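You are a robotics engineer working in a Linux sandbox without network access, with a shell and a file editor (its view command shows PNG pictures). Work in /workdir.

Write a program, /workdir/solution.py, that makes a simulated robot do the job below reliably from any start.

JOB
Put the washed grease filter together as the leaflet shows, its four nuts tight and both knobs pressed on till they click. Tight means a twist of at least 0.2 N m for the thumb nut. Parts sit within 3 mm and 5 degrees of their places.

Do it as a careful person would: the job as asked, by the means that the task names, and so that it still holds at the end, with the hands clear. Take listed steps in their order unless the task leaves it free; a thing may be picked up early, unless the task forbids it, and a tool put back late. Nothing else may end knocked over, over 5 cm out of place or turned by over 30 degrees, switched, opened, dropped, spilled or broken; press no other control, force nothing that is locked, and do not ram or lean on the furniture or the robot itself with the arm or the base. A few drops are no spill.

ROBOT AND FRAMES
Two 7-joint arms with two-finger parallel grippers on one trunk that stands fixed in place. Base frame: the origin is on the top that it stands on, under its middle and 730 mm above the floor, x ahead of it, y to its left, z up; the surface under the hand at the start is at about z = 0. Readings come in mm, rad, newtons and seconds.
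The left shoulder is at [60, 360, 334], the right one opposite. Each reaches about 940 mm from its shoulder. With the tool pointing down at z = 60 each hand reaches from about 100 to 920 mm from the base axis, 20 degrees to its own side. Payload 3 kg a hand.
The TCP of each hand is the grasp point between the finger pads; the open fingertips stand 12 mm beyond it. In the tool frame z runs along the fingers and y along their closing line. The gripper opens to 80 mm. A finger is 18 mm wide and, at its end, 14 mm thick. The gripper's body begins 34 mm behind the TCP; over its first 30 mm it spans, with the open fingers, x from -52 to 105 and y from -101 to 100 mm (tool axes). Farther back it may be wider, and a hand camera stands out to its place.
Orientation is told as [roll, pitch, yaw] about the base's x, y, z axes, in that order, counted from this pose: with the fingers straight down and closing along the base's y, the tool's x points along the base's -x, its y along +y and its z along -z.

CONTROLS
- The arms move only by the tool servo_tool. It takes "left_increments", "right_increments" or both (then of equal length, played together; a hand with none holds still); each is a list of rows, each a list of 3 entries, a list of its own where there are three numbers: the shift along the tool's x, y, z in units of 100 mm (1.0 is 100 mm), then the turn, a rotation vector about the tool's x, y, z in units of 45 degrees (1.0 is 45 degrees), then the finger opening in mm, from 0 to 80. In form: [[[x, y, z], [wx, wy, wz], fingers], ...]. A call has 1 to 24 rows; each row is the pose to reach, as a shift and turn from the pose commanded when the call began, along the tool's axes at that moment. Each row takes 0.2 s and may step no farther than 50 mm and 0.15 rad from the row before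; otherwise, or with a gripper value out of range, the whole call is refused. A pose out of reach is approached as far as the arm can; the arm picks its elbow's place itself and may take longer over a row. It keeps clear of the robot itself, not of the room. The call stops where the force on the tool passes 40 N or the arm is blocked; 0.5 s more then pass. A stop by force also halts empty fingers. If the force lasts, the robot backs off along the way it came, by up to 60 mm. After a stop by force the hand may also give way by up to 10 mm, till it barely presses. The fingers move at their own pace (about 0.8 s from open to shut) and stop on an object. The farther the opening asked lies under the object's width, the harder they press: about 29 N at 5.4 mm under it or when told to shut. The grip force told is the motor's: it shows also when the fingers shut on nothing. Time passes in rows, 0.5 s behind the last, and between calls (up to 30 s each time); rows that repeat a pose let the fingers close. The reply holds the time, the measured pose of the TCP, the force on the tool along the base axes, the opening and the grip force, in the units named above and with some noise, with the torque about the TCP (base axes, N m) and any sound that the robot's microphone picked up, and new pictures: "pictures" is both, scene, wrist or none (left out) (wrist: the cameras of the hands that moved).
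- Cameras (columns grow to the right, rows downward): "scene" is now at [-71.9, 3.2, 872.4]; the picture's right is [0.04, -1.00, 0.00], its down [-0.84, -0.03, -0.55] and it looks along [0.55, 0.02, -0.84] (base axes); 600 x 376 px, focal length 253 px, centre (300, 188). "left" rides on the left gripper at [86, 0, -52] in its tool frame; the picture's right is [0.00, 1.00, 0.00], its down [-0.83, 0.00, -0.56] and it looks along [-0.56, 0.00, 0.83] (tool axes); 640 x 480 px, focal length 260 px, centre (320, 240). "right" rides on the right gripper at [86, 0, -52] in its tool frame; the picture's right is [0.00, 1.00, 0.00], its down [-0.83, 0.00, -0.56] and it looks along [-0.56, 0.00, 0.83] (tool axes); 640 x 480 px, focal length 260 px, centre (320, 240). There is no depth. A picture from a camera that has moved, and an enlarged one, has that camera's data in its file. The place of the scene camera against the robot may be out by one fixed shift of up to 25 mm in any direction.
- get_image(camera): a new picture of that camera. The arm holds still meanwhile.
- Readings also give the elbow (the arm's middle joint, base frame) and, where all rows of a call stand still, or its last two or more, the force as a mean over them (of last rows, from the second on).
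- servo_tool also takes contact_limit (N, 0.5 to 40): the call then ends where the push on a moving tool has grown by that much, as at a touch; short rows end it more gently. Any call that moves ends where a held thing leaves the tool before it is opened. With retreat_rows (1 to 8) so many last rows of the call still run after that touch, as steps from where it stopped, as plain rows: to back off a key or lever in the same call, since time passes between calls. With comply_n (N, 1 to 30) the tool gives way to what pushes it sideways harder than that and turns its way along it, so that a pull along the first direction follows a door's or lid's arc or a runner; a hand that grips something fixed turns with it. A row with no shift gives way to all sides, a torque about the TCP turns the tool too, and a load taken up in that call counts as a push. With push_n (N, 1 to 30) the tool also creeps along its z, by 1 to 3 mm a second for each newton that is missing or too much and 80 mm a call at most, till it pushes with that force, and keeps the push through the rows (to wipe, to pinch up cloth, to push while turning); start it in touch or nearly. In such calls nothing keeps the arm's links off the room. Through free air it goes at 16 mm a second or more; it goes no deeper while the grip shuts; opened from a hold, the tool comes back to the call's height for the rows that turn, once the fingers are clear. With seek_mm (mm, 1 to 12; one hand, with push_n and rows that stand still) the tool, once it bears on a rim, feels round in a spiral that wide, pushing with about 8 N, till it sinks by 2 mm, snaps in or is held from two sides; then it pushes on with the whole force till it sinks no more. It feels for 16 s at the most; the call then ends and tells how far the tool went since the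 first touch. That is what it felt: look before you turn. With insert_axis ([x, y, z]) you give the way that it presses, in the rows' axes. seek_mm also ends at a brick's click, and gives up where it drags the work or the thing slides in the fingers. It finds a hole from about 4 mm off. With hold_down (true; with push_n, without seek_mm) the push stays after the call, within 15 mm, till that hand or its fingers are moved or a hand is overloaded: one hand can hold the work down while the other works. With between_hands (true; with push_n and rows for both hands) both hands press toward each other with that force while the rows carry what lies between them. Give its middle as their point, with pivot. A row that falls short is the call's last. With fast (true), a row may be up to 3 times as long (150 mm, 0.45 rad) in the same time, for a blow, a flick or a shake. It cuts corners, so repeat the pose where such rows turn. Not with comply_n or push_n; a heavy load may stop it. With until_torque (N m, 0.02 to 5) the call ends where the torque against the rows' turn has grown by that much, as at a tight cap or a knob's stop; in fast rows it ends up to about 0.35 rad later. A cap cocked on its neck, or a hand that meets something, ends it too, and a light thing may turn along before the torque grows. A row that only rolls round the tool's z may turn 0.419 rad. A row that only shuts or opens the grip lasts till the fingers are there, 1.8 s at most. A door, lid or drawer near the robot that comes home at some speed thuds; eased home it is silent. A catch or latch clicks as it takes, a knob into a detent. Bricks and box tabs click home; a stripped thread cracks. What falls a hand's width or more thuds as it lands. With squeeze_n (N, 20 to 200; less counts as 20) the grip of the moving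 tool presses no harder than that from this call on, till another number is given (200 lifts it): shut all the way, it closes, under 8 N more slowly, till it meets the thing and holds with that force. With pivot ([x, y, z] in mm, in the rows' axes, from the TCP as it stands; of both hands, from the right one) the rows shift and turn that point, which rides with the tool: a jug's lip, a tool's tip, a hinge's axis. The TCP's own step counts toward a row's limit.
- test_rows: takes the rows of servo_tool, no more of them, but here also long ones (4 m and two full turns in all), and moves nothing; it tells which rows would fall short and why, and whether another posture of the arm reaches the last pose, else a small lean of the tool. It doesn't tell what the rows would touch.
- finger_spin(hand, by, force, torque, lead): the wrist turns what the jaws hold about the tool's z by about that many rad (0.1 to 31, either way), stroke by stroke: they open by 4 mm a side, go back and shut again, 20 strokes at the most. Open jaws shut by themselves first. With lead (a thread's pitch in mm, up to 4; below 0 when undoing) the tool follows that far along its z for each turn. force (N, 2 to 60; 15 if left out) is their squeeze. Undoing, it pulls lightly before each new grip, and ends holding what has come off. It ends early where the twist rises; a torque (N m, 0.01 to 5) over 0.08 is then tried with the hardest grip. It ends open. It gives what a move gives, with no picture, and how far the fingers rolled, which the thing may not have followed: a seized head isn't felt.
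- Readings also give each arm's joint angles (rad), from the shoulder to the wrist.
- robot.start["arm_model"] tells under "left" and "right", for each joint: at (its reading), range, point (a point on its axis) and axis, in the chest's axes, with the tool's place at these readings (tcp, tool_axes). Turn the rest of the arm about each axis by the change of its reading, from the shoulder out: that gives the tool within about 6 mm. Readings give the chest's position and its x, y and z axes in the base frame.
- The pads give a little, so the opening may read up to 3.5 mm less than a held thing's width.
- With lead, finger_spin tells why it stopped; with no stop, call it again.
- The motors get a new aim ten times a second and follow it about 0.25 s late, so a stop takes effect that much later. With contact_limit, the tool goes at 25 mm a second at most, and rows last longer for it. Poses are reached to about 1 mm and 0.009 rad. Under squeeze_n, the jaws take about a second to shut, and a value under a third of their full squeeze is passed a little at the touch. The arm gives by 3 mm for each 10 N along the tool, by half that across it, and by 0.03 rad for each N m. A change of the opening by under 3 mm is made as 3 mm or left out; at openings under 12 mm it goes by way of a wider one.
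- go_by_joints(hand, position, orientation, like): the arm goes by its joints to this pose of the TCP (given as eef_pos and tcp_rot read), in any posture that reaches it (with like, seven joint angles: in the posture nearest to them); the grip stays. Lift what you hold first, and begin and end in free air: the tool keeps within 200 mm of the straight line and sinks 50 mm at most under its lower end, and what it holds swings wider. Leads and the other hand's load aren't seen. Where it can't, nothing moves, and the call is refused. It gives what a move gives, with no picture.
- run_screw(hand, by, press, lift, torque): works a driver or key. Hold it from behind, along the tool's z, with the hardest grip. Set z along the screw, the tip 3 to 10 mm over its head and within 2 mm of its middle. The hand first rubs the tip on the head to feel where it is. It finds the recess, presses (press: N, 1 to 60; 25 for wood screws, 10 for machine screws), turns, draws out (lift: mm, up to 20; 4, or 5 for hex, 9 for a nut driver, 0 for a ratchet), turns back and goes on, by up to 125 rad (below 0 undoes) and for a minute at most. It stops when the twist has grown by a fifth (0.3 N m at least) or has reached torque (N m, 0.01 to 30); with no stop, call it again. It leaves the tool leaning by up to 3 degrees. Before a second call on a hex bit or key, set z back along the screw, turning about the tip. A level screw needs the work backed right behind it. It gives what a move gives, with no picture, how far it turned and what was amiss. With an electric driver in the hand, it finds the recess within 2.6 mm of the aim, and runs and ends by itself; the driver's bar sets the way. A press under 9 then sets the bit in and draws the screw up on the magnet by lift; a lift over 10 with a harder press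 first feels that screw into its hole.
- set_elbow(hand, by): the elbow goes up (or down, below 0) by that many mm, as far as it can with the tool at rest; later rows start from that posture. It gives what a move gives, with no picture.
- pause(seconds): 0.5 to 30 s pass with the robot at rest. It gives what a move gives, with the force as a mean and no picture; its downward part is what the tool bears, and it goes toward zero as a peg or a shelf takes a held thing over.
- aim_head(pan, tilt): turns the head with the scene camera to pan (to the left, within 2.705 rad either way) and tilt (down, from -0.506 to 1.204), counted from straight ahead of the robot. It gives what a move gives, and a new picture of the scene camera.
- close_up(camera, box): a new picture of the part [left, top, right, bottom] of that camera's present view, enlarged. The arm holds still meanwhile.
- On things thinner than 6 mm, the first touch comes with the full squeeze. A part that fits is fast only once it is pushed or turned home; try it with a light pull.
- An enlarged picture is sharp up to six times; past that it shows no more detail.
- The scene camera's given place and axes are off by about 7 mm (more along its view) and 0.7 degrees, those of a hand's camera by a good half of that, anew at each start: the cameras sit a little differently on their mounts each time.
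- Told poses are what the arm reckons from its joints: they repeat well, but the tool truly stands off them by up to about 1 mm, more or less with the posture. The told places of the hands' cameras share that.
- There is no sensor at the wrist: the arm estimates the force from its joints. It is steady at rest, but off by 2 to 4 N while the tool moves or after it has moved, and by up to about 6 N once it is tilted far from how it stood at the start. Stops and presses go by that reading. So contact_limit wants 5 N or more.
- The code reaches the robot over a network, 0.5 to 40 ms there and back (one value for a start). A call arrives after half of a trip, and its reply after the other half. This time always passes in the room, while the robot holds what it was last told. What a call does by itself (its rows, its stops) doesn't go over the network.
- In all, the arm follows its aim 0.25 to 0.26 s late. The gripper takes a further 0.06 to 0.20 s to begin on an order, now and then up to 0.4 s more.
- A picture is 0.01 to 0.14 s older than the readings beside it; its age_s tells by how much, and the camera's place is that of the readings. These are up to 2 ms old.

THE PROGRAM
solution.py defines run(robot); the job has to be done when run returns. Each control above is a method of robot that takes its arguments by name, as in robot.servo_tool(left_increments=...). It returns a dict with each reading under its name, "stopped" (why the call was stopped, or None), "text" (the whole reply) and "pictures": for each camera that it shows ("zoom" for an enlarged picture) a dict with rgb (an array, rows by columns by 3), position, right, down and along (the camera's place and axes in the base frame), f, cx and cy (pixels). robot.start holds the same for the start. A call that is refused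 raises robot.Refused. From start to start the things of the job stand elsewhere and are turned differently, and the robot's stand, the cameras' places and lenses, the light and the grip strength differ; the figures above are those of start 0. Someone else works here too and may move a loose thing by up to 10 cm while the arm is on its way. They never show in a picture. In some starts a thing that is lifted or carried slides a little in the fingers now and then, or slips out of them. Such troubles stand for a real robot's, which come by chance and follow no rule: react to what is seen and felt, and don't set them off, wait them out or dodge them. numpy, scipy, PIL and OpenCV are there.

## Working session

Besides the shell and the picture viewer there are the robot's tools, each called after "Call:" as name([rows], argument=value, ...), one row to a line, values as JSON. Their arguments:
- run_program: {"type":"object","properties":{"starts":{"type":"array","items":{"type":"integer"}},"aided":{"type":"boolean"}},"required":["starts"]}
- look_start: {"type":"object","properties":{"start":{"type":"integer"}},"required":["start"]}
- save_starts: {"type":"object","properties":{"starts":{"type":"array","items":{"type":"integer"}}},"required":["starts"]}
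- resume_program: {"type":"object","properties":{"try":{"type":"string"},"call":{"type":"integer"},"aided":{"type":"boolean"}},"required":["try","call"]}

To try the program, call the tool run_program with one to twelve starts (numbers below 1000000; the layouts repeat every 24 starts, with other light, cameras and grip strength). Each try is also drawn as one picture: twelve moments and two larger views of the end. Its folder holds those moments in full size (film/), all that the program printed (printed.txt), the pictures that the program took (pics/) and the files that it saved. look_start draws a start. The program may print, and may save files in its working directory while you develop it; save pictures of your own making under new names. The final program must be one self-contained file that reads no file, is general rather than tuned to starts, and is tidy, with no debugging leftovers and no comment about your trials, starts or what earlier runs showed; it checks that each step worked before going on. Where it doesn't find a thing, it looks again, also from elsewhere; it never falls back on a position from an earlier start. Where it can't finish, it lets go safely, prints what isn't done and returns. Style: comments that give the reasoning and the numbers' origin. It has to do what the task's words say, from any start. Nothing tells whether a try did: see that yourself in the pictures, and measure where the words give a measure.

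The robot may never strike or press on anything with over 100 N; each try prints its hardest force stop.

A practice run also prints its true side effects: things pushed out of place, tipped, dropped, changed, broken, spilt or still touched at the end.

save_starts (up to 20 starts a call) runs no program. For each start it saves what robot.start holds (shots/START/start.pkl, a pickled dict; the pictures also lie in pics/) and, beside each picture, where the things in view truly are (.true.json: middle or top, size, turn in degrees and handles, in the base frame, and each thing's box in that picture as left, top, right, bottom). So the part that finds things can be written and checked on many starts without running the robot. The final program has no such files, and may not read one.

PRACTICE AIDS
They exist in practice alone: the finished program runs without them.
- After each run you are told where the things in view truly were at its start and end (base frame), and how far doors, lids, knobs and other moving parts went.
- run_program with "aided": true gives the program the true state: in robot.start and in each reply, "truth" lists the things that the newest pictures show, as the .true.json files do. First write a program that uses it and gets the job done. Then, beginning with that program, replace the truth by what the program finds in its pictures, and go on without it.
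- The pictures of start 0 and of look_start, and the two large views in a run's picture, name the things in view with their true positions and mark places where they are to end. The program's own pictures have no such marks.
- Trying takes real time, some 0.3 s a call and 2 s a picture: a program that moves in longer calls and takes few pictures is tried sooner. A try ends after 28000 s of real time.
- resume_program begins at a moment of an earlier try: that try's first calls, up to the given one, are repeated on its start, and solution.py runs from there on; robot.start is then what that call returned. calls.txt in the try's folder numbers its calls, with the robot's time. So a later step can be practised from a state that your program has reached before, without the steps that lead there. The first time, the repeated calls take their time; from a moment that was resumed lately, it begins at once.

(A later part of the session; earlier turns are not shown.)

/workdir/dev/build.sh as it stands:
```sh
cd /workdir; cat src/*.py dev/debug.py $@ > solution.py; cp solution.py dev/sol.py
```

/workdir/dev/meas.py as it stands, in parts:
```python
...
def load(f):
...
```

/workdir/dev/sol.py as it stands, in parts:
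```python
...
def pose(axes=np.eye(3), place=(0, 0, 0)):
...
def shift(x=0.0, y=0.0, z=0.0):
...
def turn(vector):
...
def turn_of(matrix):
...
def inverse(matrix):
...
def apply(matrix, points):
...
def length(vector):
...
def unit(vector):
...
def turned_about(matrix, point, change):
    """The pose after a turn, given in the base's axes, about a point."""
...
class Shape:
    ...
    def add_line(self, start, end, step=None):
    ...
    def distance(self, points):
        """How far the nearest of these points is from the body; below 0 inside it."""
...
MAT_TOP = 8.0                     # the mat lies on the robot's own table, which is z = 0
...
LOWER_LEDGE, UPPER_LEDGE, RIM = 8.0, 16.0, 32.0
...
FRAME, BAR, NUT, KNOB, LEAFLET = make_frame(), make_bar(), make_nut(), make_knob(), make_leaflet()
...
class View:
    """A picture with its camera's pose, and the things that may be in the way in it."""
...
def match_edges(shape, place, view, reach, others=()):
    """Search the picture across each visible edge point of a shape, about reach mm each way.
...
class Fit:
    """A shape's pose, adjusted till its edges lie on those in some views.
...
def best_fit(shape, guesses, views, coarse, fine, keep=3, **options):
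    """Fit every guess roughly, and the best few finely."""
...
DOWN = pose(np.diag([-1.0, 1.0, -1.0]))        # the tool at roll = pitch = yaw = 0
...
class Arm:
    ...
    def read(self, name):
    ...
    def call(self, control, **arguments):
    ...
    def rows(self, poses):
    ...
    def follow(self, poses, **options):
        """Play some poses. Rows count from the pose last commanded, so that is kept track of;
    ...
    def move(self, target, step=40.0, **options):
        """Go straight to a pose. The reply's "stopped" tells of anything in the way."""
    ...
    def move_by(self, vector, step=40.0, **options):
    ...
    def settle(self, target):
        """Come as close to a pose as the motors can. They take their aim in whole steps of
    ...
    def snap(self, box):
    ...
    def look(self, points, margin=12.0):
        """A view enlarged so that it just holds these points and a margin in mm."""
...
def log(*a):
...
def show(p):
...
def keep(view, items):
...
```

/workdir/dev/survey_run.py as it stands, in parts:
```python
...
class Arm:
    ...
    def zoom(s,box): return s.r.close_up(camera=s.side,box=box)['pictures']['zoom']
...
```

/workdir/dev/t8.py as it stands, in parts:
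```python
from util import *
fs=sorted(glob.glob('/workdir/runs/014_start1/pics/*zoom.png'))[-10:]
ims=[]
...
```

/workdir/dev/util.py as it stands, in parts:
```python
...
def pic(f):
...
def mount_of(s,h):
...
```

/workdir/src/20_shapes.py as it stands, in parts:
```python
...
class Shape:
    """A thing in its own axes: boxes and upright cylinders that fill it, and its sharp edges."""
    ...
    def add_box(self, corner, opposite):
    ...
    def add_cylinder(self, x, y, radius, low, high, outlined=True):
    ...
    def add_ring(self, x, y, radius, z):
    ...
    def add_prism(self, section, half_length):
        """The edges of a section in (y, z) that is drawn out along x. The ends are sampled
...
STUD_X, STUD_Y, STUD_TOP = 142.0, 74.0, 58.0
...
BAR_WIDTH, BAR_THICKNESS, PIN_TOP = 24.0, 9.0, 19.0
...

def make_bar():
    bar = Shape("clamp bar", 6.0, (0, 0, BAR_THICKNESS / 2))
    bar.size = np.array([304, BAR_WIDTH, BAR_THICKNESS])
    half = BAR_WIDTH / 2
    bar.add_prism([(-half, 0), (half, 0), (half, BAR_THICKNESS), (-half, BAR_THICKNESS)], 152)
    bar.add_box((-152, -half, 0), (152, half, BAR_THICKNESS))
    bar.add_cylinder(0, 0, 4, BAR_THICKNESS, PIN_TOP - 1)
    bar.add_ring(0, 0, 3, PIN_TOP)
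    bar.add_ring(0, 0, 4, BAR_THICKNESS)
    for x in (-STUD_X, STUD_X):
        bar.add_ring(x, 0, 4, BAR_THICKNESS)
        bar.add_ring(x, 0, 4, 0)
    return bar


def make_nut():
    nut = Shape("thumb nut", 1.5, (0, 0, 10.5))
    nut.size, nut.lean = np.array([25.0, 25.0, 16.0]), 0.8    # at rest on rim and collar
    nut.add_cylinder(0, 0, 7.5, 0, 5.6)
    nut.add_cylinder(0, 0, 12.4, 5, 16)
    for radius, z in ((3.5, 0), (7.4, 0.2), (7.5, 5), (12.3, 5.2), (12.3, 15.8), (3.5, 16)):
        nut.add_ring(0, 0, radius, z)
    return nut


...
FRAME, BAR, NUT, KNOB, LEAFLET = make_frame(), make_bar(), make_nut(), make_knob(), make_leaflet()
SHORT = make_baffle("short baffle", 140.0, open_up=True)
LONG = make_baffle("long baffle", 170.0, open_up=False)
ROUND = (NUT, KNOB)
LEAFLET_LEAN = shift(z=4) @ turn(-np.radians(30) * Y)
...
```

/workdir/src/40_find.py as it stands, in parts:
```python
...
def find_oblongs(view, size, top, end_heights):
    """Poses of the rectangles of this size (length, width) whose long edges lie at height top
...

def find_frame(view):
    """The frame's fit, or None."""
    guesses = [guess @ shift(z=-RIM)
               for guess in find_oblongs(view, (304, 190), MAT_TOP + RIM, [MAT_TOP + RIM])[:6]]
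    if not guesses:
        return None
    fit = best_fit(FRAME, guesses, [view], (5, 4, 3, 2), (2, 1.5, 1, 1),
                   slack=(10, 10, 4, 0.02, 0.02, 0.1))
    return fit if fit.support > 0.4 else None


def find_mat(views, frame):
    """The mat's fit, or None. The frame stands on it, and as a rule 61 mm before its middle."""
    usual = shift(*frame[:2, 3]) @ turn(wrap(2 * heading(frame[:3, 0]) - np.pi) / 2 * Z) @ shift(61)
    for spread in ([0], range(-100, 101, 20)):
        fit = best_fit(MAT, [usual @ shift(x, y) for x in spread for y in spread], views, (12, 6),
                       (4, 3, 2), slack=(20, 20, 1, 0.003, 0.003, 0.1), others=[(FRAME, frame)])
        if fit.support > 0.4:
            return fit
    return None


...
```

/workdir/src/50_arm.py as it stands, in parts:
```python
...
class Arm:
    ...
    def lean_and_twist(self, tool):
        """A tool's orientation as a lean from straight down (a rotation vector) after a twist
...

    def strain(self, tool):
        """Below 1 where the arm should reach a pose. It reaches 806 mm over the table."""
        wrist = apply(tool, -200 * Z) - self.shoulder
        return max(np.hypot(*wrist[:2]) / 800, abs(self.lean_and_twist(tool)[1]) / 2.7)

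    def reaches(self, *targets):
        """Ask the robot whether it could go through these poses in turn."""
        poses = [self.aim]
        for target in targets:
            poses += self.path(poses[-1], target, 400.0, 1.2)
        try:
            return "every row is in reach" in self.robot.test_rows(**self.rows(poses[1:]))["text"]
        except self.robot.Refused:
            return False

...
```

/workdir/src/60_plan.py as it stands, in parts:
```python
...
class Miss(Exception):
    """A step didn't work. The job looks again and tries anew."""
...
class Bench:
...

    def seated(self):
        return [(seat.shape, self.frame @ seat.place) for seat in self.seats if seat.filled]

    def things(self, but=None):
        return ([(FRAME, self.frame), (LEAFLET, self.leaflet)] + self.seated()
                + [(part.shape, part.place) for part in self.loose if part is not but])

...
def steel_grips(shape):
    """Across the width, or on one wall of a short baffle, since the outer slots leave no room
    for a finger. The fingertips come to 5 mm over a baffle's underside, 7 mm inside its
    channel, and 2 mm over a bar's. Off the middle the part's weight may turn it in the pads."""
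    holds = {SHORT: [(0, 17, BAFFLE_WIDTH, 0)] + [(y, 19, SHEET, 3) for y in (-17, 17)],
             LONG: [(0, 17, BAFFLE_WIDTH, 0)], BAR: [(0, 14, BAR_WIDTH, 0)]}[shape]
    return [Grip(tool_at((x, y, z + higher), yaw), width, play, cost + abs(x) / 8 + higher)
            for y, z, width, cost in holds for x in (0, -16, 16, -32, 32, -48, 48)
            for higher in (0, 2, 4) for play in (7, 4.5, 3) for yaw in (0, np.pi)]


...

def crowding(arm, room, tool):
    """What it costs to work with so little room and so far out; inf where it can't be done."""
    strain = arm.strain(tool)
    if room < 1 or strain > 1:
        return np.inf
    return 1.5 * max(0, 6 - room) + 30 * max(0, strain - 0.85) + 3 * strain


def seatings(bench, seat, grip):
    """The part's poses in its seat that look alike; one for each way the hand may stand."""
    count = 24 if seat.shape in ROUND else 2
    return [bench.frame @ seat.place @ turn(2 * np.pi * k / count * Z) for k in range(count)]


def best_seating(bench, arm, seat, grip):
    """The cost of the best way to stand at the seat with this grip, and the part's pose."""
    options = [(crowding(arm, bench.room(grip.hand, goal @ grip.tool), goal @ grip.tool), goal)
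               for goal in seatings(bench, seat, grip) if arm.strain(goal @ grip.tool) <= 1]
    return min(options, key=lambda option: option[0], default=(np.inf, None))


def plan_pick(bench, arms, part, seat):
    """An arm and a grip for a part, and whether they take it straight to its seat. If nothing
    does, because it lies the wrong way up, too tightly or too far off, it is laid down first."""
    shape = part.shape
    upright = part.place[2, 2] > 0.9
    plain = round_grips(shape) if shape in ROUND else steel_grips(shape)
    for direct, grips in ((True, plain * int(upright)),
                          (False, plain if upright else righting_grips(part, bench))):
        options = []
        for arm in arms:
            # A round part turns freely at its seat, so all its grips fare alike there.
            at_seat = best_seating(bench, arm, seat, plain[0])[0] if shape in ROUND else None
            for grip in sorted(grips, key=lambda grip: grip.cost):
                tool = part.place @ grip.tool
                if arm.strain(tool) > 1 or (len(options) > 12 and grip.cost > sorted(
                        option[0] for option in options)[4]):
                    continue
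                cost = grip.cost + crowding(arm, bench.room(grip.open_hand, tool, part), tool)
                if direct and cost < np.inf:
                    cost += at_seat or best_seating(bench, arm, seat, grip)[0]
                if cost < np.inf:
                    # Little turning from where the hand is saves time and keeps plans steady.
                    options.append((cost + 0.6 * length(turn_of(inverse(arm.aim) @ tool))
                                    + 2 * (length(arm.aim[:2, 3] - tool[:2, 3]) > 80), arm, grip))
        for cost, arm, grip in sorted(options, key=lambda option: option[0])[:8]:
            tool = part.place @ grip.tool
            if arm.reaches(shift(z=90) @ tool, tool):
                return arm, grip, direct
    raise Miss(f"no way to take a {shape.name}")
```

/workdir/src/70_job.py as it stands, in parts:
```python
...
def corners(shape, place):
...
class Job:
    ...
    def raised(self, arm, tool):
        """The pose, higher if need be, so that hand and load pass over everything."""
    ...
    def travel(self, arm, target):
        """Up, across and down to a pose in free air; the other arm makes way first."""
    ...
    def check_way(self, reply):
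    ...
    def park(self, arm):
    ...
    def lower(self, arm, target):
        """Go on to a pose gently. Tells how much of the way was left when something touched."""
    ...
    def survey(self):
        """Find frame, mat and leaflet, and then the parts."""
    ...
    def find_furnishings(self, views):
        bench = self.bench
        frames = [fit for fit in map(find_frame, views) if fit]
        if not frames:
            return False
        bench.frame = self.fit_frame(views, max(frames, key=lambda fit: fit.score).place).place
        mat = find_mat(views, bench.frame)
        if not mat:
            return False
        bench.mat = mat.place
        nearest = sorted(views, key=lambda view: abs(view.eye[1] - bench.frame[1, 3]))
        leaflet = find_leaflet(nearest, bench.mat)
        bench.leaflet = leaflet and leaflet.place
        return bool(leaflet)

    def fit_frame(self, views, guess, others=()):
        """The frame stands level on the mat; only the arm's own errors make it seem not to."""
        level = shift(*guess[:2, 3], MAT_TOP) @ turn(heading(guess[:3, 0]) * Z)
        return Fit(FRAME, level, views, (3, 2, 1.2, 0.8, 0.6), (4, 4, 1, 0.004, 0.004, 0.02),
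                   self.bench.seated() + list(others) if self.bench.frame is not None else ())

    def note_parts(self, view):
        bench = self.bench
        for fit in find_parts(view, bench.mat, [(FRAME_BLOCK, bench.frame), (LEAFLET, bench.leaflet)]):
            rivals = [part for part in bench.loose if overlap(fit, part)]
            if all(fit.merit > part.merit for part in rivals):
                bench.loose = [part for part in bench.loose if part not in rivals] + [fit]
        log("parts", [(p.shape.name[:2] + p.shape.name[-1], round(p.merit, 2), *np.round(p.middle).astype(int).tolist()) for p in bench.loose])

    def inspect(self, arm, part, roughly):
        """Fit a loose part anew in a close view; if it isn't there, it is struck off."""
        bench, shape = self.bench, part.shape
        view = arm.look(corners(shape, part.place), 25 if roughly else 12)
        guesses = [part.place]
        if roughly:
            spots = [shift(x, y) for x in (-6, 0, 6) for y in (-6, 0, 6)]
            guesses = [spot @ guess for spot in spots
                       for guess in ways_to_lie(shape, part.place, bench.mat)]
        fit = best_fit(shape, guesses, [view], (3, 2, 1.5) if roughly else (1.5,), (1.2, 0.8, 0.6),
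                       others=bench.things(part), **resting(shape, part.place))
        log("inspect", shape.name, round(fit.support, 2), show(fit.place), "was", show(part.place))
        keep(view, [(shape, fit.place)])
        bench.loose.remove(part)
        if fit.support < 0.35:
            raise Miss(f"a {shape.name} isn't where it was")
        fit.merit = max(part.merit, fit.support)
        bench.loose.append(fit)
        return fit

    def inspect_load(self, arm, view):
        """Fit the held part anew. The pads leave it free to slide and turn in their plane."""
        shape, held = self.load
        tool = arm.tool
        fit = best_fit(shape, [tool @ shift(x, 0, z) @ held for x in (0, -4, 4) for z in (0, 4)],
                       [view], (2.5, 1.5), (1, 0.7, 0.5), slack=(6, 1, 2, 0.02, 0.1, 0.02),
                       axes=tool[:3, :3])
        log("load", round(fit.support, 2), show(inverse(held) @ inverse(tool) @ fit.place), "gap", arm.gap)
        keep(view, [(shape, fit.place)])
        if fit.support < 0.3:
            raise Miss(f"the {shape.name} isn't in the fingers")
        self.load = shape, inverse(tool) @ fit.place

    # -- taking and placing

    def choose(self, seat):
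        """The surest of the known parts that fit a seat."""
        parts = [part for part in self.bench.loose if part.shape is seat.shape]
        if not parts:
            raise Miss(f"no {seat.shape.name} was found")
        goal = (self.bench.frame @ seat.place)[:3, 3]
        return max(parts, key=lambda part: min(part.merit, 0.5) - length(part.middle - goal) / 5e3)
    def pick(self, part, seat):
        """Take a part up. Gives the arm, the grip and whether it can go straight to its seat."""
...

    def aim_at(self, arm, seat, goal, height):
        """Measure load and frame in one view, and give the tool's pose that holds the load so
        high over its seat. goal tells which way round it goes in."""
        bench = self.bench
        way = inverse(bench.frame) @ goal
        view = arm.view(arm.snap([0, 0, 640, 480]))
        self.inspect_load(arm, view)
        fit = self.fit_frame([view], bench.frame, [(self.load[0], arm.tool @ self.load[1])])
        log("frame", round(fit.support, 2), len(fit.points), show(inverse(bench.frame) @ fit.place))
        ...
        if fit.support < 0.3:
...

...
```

```bash
cd /workdir && python3 - <<'EOF'
s=open('src/20_shapes.py').read()
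a=s.index("def make_bar():"); b=s.index("def make_nut():")
s=s[:a]+'''def make_bar(marks_only=False):
    """With marks_only, just those edges that tell where the bar is along its length."""
    bar = Shape("clamp bar", 6.0, (0, 0, BAR_THICKNESS / 2))
    bar.size = np.array([304, BAR_WIDTH, BAR_THICKNESS])
    half = BAR_WIDTH / 2
    bar.add_prism([(-half, 0), (half, 0), (half, BAR_THICKNESS), (-half, BAR_THICKNESS)], 152)
    bar.add_box((-152, -half, 0), (152, half, BAR_THICKNESS))
    bar.add_cylinder(0, 0, 3.8, BAR_THICKNESS, PIN_TOP - 1.2)
    for radius, z in ((3.8, BAR_THICKNESS), (4.2, PIN_TOP - 1.5), (3, PIN_TOP)):
        bar.add_ring(0, 0, radius, z)
    for x in (-STUD_X, STUD_X):
        bar.add_ring(x, 0, 4, BAR_THICKNESS)
    if marks_only:
        across = np.abs(bar.tangents[:, 0]) < 0.9
        bar.points, bar.tangents, bar.barrels = bar.points[across], bar.tangents[across], []
    return bar


'''+s[b:]
s=s.replace('ROUND = (NUT, KNOB)','BAR_MARKS = make_bar(marks_only=True)\nROUND = (NUT, KNOB)')
open('src/20_shapes.py','w').write(s)

s=open('src/40_find.py').read()
a=s.index("def find_frame(")
s=s[:a]+'''def along_bar(place, views, others=()):
    """A bar's pose, moved along its length to where pin, holes and ends show best. In a fit
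    of the whole bar its long edges would drown them out."""
    return best_fit(BAR_MARKS, [place @ shift(x) for x in np.arange(-12, 12.1, 1.5)], views,
                    (1, 0.7), (0.7, 0.5), slack=(3, 0.3, 0.1, 1e-3, 1e-3, 1e-3), others=others,
                    axes=place[:3, :3]).place


'''+s[a:]
open('src/40_find.py','w').write(s)

s=open('src/70_job.py').read()
s=s.replace('''        log("inspect", shape.name''','''        if shape is BAR:
            fit.place = along_bar(fit.place, [view], bench.things(part))
        log("inspect", shape.name''')
a=s.index("    def inspect_load("); b=s.index("    # -- taking and placing")
s=s[:a]+'''    def inspect_load(self, arm, view):
        """Fit the held part anew. The pads leave it free to slide and turn in their plane."""
        shape, held = self.load
        tool = arm.tool
        if shape in ROUND:
            view = arm.look(corners(shape, tool @ held), 5)
        fit = best_fit(shape, [tool @ shift(x, 0, z) @ held for x in (0, -4, 4) for z in (0, 4)],
                       [view], (2.5, 1.5), (1, 0.7, 0.5), slack=(6, 1, 1.5, 0.02, 0.1, 0.02),
                       axes=tool[:3, :3])
        if shape is BAR:
            view = arm.look(apply(fit.place, [PIN_TOP * Z, BAR_THICKNESS * Z]), 14)
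            fit.place = along_bar(fit.place, [view])
        log("load", round(fit.support, 2), show(inverse(tool) @ fit.place @ inverse(held)), "in hand", show(inverse(tool) @ fit.place @ DOWN)[:16], "gap", arm.gap)
        keep(view, [(shape, fit.place)])
        if fit.support < 0.2:
            raise Miss(f"the {shape.name} isn't in the fingers")
        self.load = shape, inverse(tool) @ fit.place

'''+s[b:]
a=s.index("    def aim_at(")
s=s[:a]+'''    def measure(self, arm):
        """Measure load and frame in one view."""
        bench = self.bench
        view = arm.view(arm.snap([0, 0, 640, 480]))
        self.inspect_load(arm, view)
        fit = self.fit_frame([view], bench.frame, [(self.load[0], arm.tool @ self.load[1])])
        log("frame", round(fit.support, 2), len(fit.points), show(inverse(bench.frame) @ fit.place), "elbow", np.round(arm.read("elbow")).tolist(), np.round(arm.read("joint angles"), 1).tolist())
        keep(view, [(FRAME, fit.place)])
        if fit.support < 0.3:
            raise Miss("the frame isn't where it was")
        bench.frame = fit.place

    def holding(self, place):
        """The tool's pose that holds the load at a pose in the frame's axes."""
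        return self.bench.frame @ place @ inverse(self.load[1])

    def astray(self, arm, way):
        """The load's pose in the axes of its seat."""
        return inverse(self.bench.frame @ way) @ arm.tool @ self.load[1]

    def lay_baffle(self, arm, seat, way):
        """A baffle has only half a millimetre of play at each end. So the end under the camera
        goes in first, slanting and short of its wall; it slides up to the wall, and then the
        other end comes down."""
        end = np.sign(self.load[1][0, 0]) * seat.shape.size[0] / 2 * X
        edge = min(seat.lead_in, 8 if seat.shape is SHORT else 16)

        def slanted(slant, inward, height):
            toward = np.sign(end[0])
            return way @ turned_about(shift(-toward * inward, 0, height), end + height * Z,
                                      turn(toward * slant * Y))

        entry = slanted(0.1, 1.5, seat.lead_in + 3)
        self.travel(arm, self.raised(arm, self.holding(way)))
        self.measure(arm)
        self.check_way(arm.move(self.holding(entry)))
        self.measure(arm)
        arm.settle(self.holding(entry))
        bias = arm.aim @ inverse(self.holding(entry))
        stages = [slanted(0.1, 1.5, height) for height in np.linspace(seat.lead_in + 3, edge - 4, 8)[1:]]
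        stages += [slanted(0.1, -0.5, edge - 4)] * 2
        stages += [slanted(0.1 * part, -0.5, (edge - 4) * part) for part in np.linspace(1, 0, 7)[1:]]
        stages += [slanted(0, 0, -1)]
        reply = arm.follow([bias @ self.holding(stage) for stage in stages], contact_limit=12)
        log("lowered", reply["stopped"], arm.read("wrist_force"), show(self.astray(arm, way)))
        self.measure(arm)
        log("seated", show(self.astray(arm, way)))

    def press(self, arm, force, **options):
        reply = arm.call("servo_tool", **arm.rows([arm.aim] * 3), push_n=force, **options)
        arm.aim = arm.tool
        log("press", reply["stopped"], {k: v for k, v in reply.items() if not k.startswith(("left", "right", "chest", "head", "pictures", "text", "stopped"))}, reply["text"][:300])
        return reply

    def put_over(self, arm, seat, way):
        """Bring a bar, nut or knob to just over its studs or pin, and lower it till it bears."""
        entry = shift(z=seat.lead_in + 3) @ way
        above = self.raised(arm, self.holding(way))
        if seat.shape is BAR:         # from here the camera sees the near studs past the bar
            above = shift(*0.5 * (self.bench.frame[:2, 3] - above[:2, 3]), 25) @ above @ shift(-70)
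        self.travel(arm, above)
        self.measure(arm)
        self.travel(arm, self.raised(arm, self.holding(entry)))
        self.check_way(arm.move(self.holding(entry)))
        arm.settle(self.holding(entry))
        left = self.lower(arm, shift(z=-seat.lead_in - 4) @ arm.aim)
        log("lowered", left, arm.read("wrist_force"), show(self.astray(arm, way)))

    def fill(self, seat):
        arm, grip, direct = self.pick(self.choose(seat), seat)
        way = inverse(self.bench.frame) @ best_seating(self.bench, arm, seat, grip)[1]
        if seat.shape in (SHORT, LONG):
            self.lay_baffle(arm, seat, way)
        else:
            self.put_over(arm, seat, way)
        if seat.shape is BAR and self.astray(arm, way)[2, 3] > 2:
            self.press(arm, 10, seek_mm=4)
            log("after seek", show(self.astray(arm, way)))
        if seat.shape is NUT:
            self.press(arm, 8, seek_mm=4)
            log("after seek", show(self.astray(arm, way)))
            for _ in range(6):
                reply = arm.call("finger_spin", hand=arm.side, by=31, force=15, torque=0.3, lead=1.0)
                arm.aim = arm.tool
                log("spin", reply["stopped"], show(self.astray(arm, way)), arm.gap, reply["text"][:400])
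                if reply["stopped"]:
                    break
        if seat.shape is KNOB:
            self.press(arm, 25, seek_mm=4)
            log("after seek", show(self.astray(arm, way)))
        arm.grip(grip.release)
        self.load = None
        arm.move_by(50 * Z)
        seat.filled = True


def run(robot):
    job = Job(robot)
    job.survey()
    for seat in job.bench.seats[:12] + job.bench.seats[15:16]:
        job.fill(seat)
    for arm in job.arms:
        job.park(arm)
'''
s=s.replace('''round(p.merit, 2), *np.round(p.middle).astype(int).tolist()) for p in bench.loose])''','''round(float(p.merit), 2), *np.round(p.middle).astype(int).tolist()) for p in bench.loose])''')
open('src/70_job.py','w').write(s)
s=open('src/60_plan.py').read()
s=s.replace("for higher in (0, 2, 4) for play","for higher in ((0, 2) if shape is BAR else (0, 2, 4)) for play")
s=s.replace("cost + abs(x) / 8 + higher)","cost + abs(x) / 8 + 2 * higher)")
open('src/60_plan.py','w').write(s)
EOF
sh dev/build.sh; python3 -c "import solution"
```

```text
(no output)
```

Call:
run_program(starts=[1])

```text
start 1: the program crashed; ended at 374 s after 265 calls; force stops 0; side effects: none; picture: runs/015_start1/film.png
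truly, at the start (base frame, mm): filter frame middle [437.0, 18.0, 37.0], turned 90.0 degrees; short baffle middle [622.0, -429.0, 16.0], turned 3.0 degrees; short baffle middle [590.0, -212.0, 16.0], turned 135.0 degrees; short baffle middle [498.0, -240.0, 16.0], turned -180.0 degrees; short baffle middle [432.0, -240.0, 16.0], turned -180.0 degrees; short baffle middle [351.0, -277.0, 16.0], turned 174.0 degrees; long baffle middle [595.0, 290.0, 16.0], turned -180.0 degrees; long baffle middle [525.0, 290.0, 16.0], turned -180.0 degrees; long baffle middle [455.0, 290.0, 16.0], turned -180.0 degrees; long baffle middle [385.0, 289.0, 16.0], turned -180.0 degrees; clamp bar middle [632.0, 19.0, 18.0], turned 90.0 degrees; clamp bar middle [576.0, 18.0, 18.0], turned 90.0 degrees; lifting knob middle [461.0, -349.0, 20.0], turned -44.0 degrees; lifting knob middle [427.0, -419.0, 20.0], turned -34.0 degrees; thumb nut middle [395.0, 466.0, 16.0], turned 117.0 degrees; thumb nut middle [659.0, 286.0, 16.0], turned -155.0 degrees
truly, at the end (base frame, mm): filter frame middle [437.0, 18.0, 37.0], turned 90.0 degrees; short baffle middle [437.0, 18.0, 24.0], turned -90.0 degrees; short baffle middle [435.0, 130.0, 24.0], turned 90.0 degrees; short baffle middle [436.0, -38.0, 24.0], turned 90.0 degrees; short baffle middle [437.0, -94.0, 24.0], turned 90.0 degrees; short baffle middle [436.0, 74.0, 24.0], turned 90.0 degrees; long baffle middle [437.0, 45.0, 32.0], turned -90.0 degrees; long baffle middle [437.0, -10.0, 32.0], turned -90.0 degrees; long baffle middle [436.0, -67.0, 32.0], turned -90.0 degrees; long baffle middle [437.0, 102.0, 32.0], turned -90.0 degrees; clamp bar middle [511.0, 17.0, 50.0], turned 91.0 degrees; clamp bar middle [363.0, 18.0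, 50.0], turned 90.0 degrees; lifting knob middle [461.0, -349.0, 20.0], turned -44.0 degrees; lifting knob middle [427.0, -419.0, 20.0], turned -34.0 degrees; thumb nut middle [395.0, 466.0, 16.0], turned 117.0 degrees; thumb nut middle [659.0, 286.0, 16.0], turned -155.0 degrees
 0.1)
 458 press stopped in row 3 (left hand): it sank and bears again, or is held from two sides; the commanded pose is now the measured one {'time_s': 322.9, 'the left tool went since the first touch': [-0.3, -1.9, -26.1]} time_s: 322.9
left_eef_pos: [362.5, 15.6, 53.4]
left_tcp_rot: [0.0, -0.005, -1.564]
left_wrist_force: [-0.2, -0.4, -1.8]
left_mean force: [-1.13, 0.46, 3.92]
left_torque: [0.04, -0.02, 0.05]
left_finger_gap: 23.5
left_grasp_force: 45.0
left_joint angles: [0.827, 0.337, 0.019, 2.52, -0.01, 0.283, -0.
 458 after seek (-1.7 -0.1 0.1|-0.2 0.0 -0.1)
 465 inspect clamp bar 0.63 (631.8 16.9 7.6|-0.5 -0.2 90.4) was (631.7 18.2 7.5|1.2 1.5 90.1)
   k 77  467 pick left True (0.0 0.0 16.0|0.0 0.0 180.0) 38.0
 469 inspect clamp bar 0.73 (631.5 15.8 7.0|-0.4 0.2 90.4) was (631.8 16.9 7.6|-0.5 -0.2 90.4)
   k 78  473 shut 23.5 45.2 (-0.5 0.4 -0.0|-0.1 0.1 0.0)
 478 load 0.66 (0.2 -0.5 -0.8|-0.2 0.2 0.0) in hand (0.3 -0.4 15.2|- gap 23.5
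   k 79  478 frame 0.68 112 (-0.7 0.7 -0.3|0.1 -0.1 0.0) elbow [204.0, 218.0, 591.0] [0.8, 0.4, 0.0, 2.1, -0.0, 0.6, -0.8]
   k 80  486 lowered 19.08 [-0.4, -1.2, -3.2] (-1.0 0.0 18.1|0.1 0.3 0.1)
 525 press None {'time_s': 363.5, 'the left tool went since the first touch': [0.7, -2.9, -1.2]} time_s: 363.5
left_eef_pos: [510.9, 13.0, 53.7]
left_tcp_rot: [-0.005, 0.007, -1.555]
left_wrist_force: [-2.5, 6.4, 4.0]
left_mean force: [-0.47, -0.08, 4.91]
left_torque: [-0.27, -0.11, 0.06]
left_finger_gap: 23.5
left_grasp_force: 44.5
left_joint angles: [0.658, 0.534, -0.002, 2.126, -0.002, 0.49,
 525 after seek (-3.8 -0.6 -1.2|0.1 -0.6 0.5)
 536 inspect thumb nut 0.72 (328.8 417.5 8.7|-2.7 -0.0 -1.5) was (328.2 419.1 8.1|0.7 2.2 -0.4)
   k 81 Traceback (most recent call last):
  File "<frozen runpy>", line 203, in _run_module_as_main
  File "<frozen runpy>", line 88, in _run_code
  File "solution.py", line 1415, in run
    job.fill(seat)
    ~~~~~~~~^^^^^^
  File "solution.py", line 1384, in fill
    arm, grip, direct = self.pick(self.choose(seat), seat)
                        ~~~~~~~~~^^^^^^^^^^^^^^^^^^^^^^^^^
  File "solution.py", line 1286, in pick
    arm, grip, direct = plan_pick(bench, self.arms, part, seat)
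                        ~~~~~~~~~^^^^^^^^^^^^^^^^^^^^^^^^^^^^^^
  File "solution.py", line 1092, in plan_pick
    raise Miss(f"no way to take a {shape.name}")
<run_path>.Miss: no way to take a thumb nut
```

```bash
cd /workdir && grep -E "lowered|seated|elbow" runs/015_start1/printed.txt | grep -v "^left\|^right" | sed 's/^ *k [0-9]* *//; s/stopped in row/row/; s/the force on the tool changed.*\[/[/' | awk '!/elbow/ || NR%5==1' | cut -c1-170; tail -22 runs/015_start1/calls.txt | tr '\n' ';'; grep -A16 "525 press" runs/015_start1/printed.txt | tail -3
```

```text
84 frame 0.76 332 (-0.0 0.2 1.2|-0.1 0.1 -0.1) elbow [88.0, -159.0, 590.0] [1.8, 0.5, -1.1, 2.4, 0.8, 0.6, 0.0]
93 lowered None [0.7, -0.5, 2.9] (0.5 0.1 -0.4|-0.1 0.1 0.1)
94 seated (0.5 0.2 -0.6|-0.1 0.1 0.2)
132 frame 0.79 311 (-0.1 1.0 0.1|-0.0 0.1 0.1) elbow [80.0, -96.0, 526.0] [1.7, 0.8, -0.9, 2.0, 0.8, 0.8, 0.4]
138 lowered None [1.8, -0.6, 2.8] (-0.5 0.3 -0.2|-0.3 -0.1 -0.1)
139 seated (0.3 0.1 -0.7|-0.1 0.4 0.0)
170 frame 0.74 512 (-0.2 0.4 -0.5|0.1 0.1 -0.1) elbow [83.0, -142.0, 576.0] [1.8, 0.6, -1.0, 2.3, 0.8, 0.7, 0.2]
178 lowered None [-0.3, -1.3, 2.5] (-0.5 0.2 -0.6|0.2 -0.1 0.1)
179 seated (0.5 0.5 -0.1|0.2 -0.4 0.2)
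205 frame 0.74 485 (0.0 0.9 -0.0|0.1 -0.1 0.2) elbow [23.0, -75.0, 489.0] [2.0, 1.0, -1.2, 2.1, 1.1, 1.0, 0.1]
214 lowered None [-0.8, -2.6, 5.9] (0.4 0.4 1.8|0.3 -0.4 0.1)
215 seated (0.1 0.3 3.5|0.9 -1.4 0.1)
247 frame 0.73 427 (0.0 0.4 0.2|-0.0 0.0 -0.0) elbow [40.0, -95.0, 524.0] [1.9, 0.8, -1.1, 2.2, 1.1, 0.9, 0.1]
256 lowered None [-0.3, 0.0, 1.5] (0.8 0.8 0.4|0.3 -0.0 -0.0)
257 seated (0.6 0.5 0.2|0.5 -0.1 0.1)
286 frame 0.79 271 (-0.0 1.0 0.3|0.0 0.0 0.4) elbow [175.0, 185.0, 585.0] [1.1, 0.4, -0.2, 2.1, 0.2, 0.6, 0.7]
294 lowered None [-0.8, 0.9, 3.5] (0.5 0.2 -0.4|-0.1 0.2 -0.0)
295 seated (0.6 0.1 -0.2|0.2 0.7 0.1)
325 frame 0.78 231 (0.2 -0.2 -0.2|-0.0 -0.2 0.1) elbow [165.0, 257.0, 626.0] [1.0, 0.2, -0.3, 2.5, 0.2, 0.4, 0.5]
335 lowered None [0.0, 0.5, 0.6] (-0.0 -0.1 0.1|0.2 0.1 -0.1)
336 seated (-0.7 0.1 -0.4|0.1 0.4 -0.0)
368 frame 0.69 325 (0.1 0.9 -0.1|-0.2 0.2 -0.0) elbow [165.0, 203.0, 601.0] [1.1, 0.4, -0.3, 2.3, 0.2, 0.5, 0.6]
378 lowered None [-1.1, -2.3, 4.1] (-0.2 0.6 -0.1|0.1 0.4 0.0)
379 seated (2.1 0.4 0.2|0.2 0.7 0.0)
408 frame 0.69 316 (-0.8 0.5 0.0|-0.1 -0.3 -0.1) elbow [164.0, 230.0, 615.0] [1.1, 0.3, -0.3, 2.4, 0.2, 0.5, 0.5]
420 lowered None [-2.1, 0.3, 0.3] (0.2 0.0 -0.0|-0.3 -0.0 0.1)
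421 seated (-0.3 -0.6 0.6|-0.3 1.5 0.2)
444 frame 0.76 177 (1.1 0.5 -0.2|-0.1 0.1 0.0) elbow [172.0, 225.0, 610.0] [0.9, 0.3, 0.0, 2.3, -0.0, 0.6, -0.7]
448 lowered 27.39 [0.3, -0.5, -2.6] (0.6 -0.4 26.4|0.1 0.2 0.1)
486 lowered 19.08 [-0.4, -1.2, -3.2] (-1.0 0.0 18.1|0.1 0.3 0.1)
  File "solution.py", line 1415, in run
```

```bash
cd /workdir/dev; cat > t9.py <<'EOF'
from util import *
fs=sorted(glob.glob('/workdir/runs/014_start1/pics/*zoom.png'))[-10:]
m=mount_of(1,'left'); print(m[:3,3],np.degrees(turn_of(m)))
import copy
def sub(f):
    s=make_bar(True); k=f(s.points); s.points,s.tangents=s.points[k],s.tangents[k]; return s
subs=dict(base=sub(lambda p:(abs(p[:,0])<9)&(p[:,2]<10)),top=sub(lambda p:(abs(p[:,0])<9)&(p[:,2]>18)),hole=sub(lambda p:(abs(abs(p[:,0])-142)<5)),end=sub(lambda p:(abs(p[:,0])>151)&(p[:,2]>8)))
V=[(View(pic(fs[i]),m),shift(*c,8)@turn(np.pi/2*Z)) for i,c in ((0,(575.4,18)),(1,(575.4,18)),(5,(631.4,19)),(6,(631.4,19)))]
for v,p in V:
    print('eye',v.eye)
    for n,s in subs.items():
        r=[]
        for x in np.arange(-10,6,.25):
            P,N,o,w=match_edges(s,p@shift(x),v,.3); r.append((w.sum(),x))
        print('  ',n,sorted(r)[-1][1],round(sorted(r)[-1][0],1),len(P),end='')
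    print()
    # width
    for side in (-1,1):
        s=Shape('e',6); s.add_line((-100,12*side,9),(100,12*side,9)); P,N,o,w=match_edges(s,p,v,1.); k=w>.5
        print('     side',side,np.round(np.mean(o[k]*(N[k]@p[:3,1])),2),k.sum(),end='')
    print()
EOF
python3 t9.py
```

```text
[ 1.89  1.53 -0.53] [ 0.31  0.21 -0.06]
eye [578.83 102.23 174.05]
   base -1.25 3.9 7   top -1.75 4.5 11   hole -0.25 6.7 14   end -1.5 9.8 12
     side -1 0.27 32     side 1 -0.35 28
eye [577.12 100.86 122.78]
   base -1.5 6.0 7   top -1.5 7.9 11   hole -8.25 7.3 14   end -2.25 10.3 12
     side -1 0.24 28     side 1 -0.24 28
eye [636.34 105.34 173.84]
   base -6.0 4.4 7   top -2.0 6.1 11   hole -0.5 7.1 14   end -1.5 9.6 12
     side -1 0.17 30     side 1 -0.26 28
eye [632.59 110.46 124.32]
   base -2.5 5.5 7   top -2.5 8.5 11   hole -9.0 7.4 14   end -3.5 10.0 12
     side -1 0.11 31     side 1 -0.2 24
```

```bash
cd /workdir && python3 - <<'EOF'
s=open('src/50_arm.py').read()
a=s.index("    def strain("); b=s.index("    def reaches(")
s=s[:a]+'''    def wrist(self, tool):
        """Where the wrist joint is: 207 mm behind the TCP and 88 mm toward the shoulder."""
        behind, along = apply(tool, -207 * Z), tool[:3, 2]
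        inward = self.shoulder - behind
        return behind + 88 * unit(inward - (inward @ along) * along)

    def strain(self, tool):
        """Below 1 where the arm should reach a pose. Its joints let the wrist be 213 to 719 mm
        from the shoulder; a little of that, and of the twist, is kept in reserve."""
        span = length(self.wrist(tool) - self.shoulder)
        return max(span / 705, 228 / span, abs(self.lean_and_twist(tool)[1]) / 2.7)

    def spine(self, tool):
        """Points along upper arm and forearm, with the elbow up. They are 327 and 393 mm long."""
        wrist = self.wrist(tool)
        span, along = length(wrist - self.shoulder), unit(wrist - self.shoulder)
        out = (span ** 2 + 327 ** 2 - 393 ** 2) / (2 * span)
        elbow = (self.shoulder + out * along
                 + np.sqrt(max(327 ** 2 - out ** 2, 0)) * unit(Z - along[2] * along))
        return np.r_[np.linspace(self.shoulder, elbow, 10), np.linspace(elbow, wrist, 12)]

'''+s[b:]
open('src/50_arm.py','w').write(s)

s=open('src/60_plan.py').read()
a=s.index("def crowding("); b=s.index("def seatings(")
s=s[:a]+'''def crowding(bench, arm, hand, tool, but=None):
    """What it costs to stand at a pose, for want of room or reach; inf where it can't be."""
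    strain = arm.strain(tool)
    if strain > 1:
        return np.inf
    links = LEAFLET.distance(apply(inverse(bench.leaflet), arm.spine(tool))) - 70
    room = min(bench.room(hand, tool, but), links / 10)
    if room < 1:
        return np.inf
    return 1.5 * max(0, 6 - room) + 30 * max(0, strain - 0.85) + 3 * strain


'''+s[b:]
s=s.replace('''    options = [(crowding(arm, bench.room(grip.hand, goal @ grip.tool), goal @ grip.tool), goal)
               for goal in seatings(bench, seat, grip) if arm.strain(goal @ grip.tool) <= 1]
''','''    options = [(crowding(bench, arm, grip.hand, goal @ grip.tool), goal)
               for goal in seatings(bench, seat, grip)]
''')
s=s.replace("crowding(arm, bench.room(grip.open_hand, tool, part), tool)","crowding(bench, arm, grip.open_hand, tool, part)")
s=s.replace('''    def seated(self):
        return [(seat.shape, self.frame @ seat.place) for seat in self.seats if seat.filled]
''','''    def seated(self, frame):
        return [(seat.shape, frame @ seat.place) for seat in self.seats if seat.filled]
''').replace("+ self.seated()\n","+ self.seated(self.frame)\n")
open('src/60_plan.py','w').write(s)

s=open('src/40_find.py').read()
a=s.index("def find_frame("); b=s.index("def find_mat(")
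s=s[:a]+'''def find_frame(view, seated):
    """The frame's fit, or None. seated gives what is in the frame, for a pose of the frame."""
    fits = []
    for spot in find_oblongs(view, (304, 190), MAT_TOP + RIM, [MAT_TOP + RIM])[:6]:
        guess = spot @ shift(z=-RIM)
        fits.append(Fit(FRAME, guess, [view], (5, 4, 3, 2, 1.5, 1, 1),
                        (10, 10, 4, 0.02, 0.02, 0.1), seated(guess)))
    return max((fit for fit in fits if fit.support > 0.4), key=lambda fit: fit.score, default=None)


'''+s[b:]
open('src/40_find.py','w').write(s)

s=open('src/70_job.py').read()
s=s.replace("frames = [fit for fit in map(find_frame, views) if fit]","frames = list(filter(None, (find_frame(view, bench.seated) for view in views)))")
s=s.replace("self.bench.seated() + list(others) if self.bench.frame is not None else ())","self.bench.seated(level) + list(others))")
s=s[:s.index("def run(robot):")]
open('src/70_job.py','w').write(s)
EOF
cat > dev/r1.py <<'EOF'
def run(robot):
    job = Job(robot)
    for seat in job.bench.seats[:11]: seat.filled = True
    job.survey()
    for seat in job.bench.seats[11:12] + job.bench.seats[15:16]:
        job.fill(seat)
    for arm in job.arms:
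        job.park(arm)
EOF
sh dev/build.sh dev/r1.py; python3 -c "import solution"
```

```text
(no output)
```

Call:
resume_program(try="015_start1", call=245)

```text
start 1: the program crashed; ended at 409 s after 13 calls; force stops 0; side effects: none; picture: runs/016_start1/film.png
truly, at the start (base frame, mm): filter frame middle [437.0, 18.0, 37.0], turned 90.0 degrees; short baffle middle [622.0, -429.0, 16.0], turned 3.0 degrees; short baffle middle [590.0, -212.0, 16.0], turned 135.0 degrees; short baffle middle [498.0, -240.0, 16.0], turned -180.0 degrees; short baffle middle [432.0, -240.0, 16.0], turned -180.0 degrees; short baffle middle [351.0, -277.0, 16.0], turned 174.0 degrees; long baffle middle [595.0, 290.0, 16.0], turned -180.0 degrees; long baffle middle [525.0, 290.0, 16.0], turned -180.0 degrees; long baffle middle [455.0, 290.0, 16.0], turned -180.0 degrees; long baffle middle [385.0, 289.0, 16.0], turned -180.0 degrees; clamp bar middle [632.0, 19.0, 18.0], turned 90.0 degrees; clamp bar middle [576.0, 18.0, 18.0], turned 90.0 degrees; lifting knob middle [461.0, -349.0, 20.0], turned -44.0 degrees; lifting knob middle [427.0, -419.0, 20.0], turned -34.0 degrees; thumb nut middle [395.0, 466.0, 16.0], turned 117.0 degrees; thumb nut middle [659.0, 286.0, 16.0], turned -155.0 degrees
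truly, at the end (base frame, mm): filter frame middle [437.0, 18.0, 37.0], turned 90.0 degrees; short baffle middle [437.0, 18.0, 24.0], turned -90.0 degrees; short baffle middle [435.0, 130.0, 24.0], turned 90.0 degrees; short baffle middle [436.0, -38.0, 24.0], turned 90.0 degrees; short baffle middle [437.0, -94.0, 24.0], turned 90.0 degrees; short baffle middle [436.0, 74.0, 24.0], turned 90.0 degrees; long baffle middle [437.0, 45.0, 32.0], turned -90.0 degrees; long baffle middle [437.0, -10.0, 32.0], turned -90.0 degrees; long baffle middle [436.0, -67.0, 32.0], turned -90.0 degrees; long baffle middle [437.0, 102.0, 32.0], turned -90.0 degrees; clamp bar middle [511.0, 17.0, 50.0], turned 91.0 degrees; clamp bar middle [363.0, 18.0, 50.0], turned 90.0 degrees; lifting knob middle [461.0, -349.0, 20.0], turned -44.0 degrees; lifting knob middle [427.0, -419.0, 20.0], turned -34.0 degrees; thumb nut middle [659.0, 286.0, 16.0], turned -155.0 degrees; thumb nut middle [648.0, 432.0, 16.0], turned 83.0 degrees
 524 parts [('knb', 0.45, 426, -420, 24), ('knb', 0.35, 460, -350, 24), ('knb', 0.23, 670, 229, 14), ('knb', 0.21, 663, 207, 15), ('knb', 0.18, 557, 145, 25)]
 536 parts [('knb', 0.45, 426, -420, 24), ('knb', 0.35, 460, -350, 24), ('knb', 0.23, 670, 229, 14), ('knb', 0.21, 663, 207, 15), ('knb', 0.18, 557, 145, 25), ('tht', 0.76, 395, 466, 19), ('tht', 0.76, 329, 419, 19), ('tht', 0.72, 659, 285, 19), ('tht', 0.59, 648, 431, 19), ('knb', 0.37, 688, -332, 14)]
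 572 inspect thumb nut 0.69 (328.5 418.4 8.7|-1.4 -1.7 -2.2) was (328.1 418.6 8.2|0.3 2.6 -1.1)
   k 1 Traceback (most recent call last):
  File "<frozen runpy>", line 203, in _run_module_as_main
  File "<frozen runpy>", line 88, in _run_code
  File "solution.py", line 1451, in run
    job.fill(seat)
    ~~~~~~~~^^^^^^
  File "solution.py", line 1403, in fill
    arm, grip, direct = self.pick(self.choose(seat), seat)
                        ~~~~~~~~~^^^^^^^^^^^^^^^^^^^^^^^^^
  File "solution.py", line 1305, in pick
    arm, grip, direct = plan_pick(bench, self.arms, part, seat)
                        ~~~~~~~~~^^^^^^^^^^^^^^^^^^^^^^^^^^^^^^
  File "solution.py", line 1111, in plan_pick
    raise Miss(f"no way to take a {shape.name}")
<run_path>.Miss: no way to take a thumb nut
```

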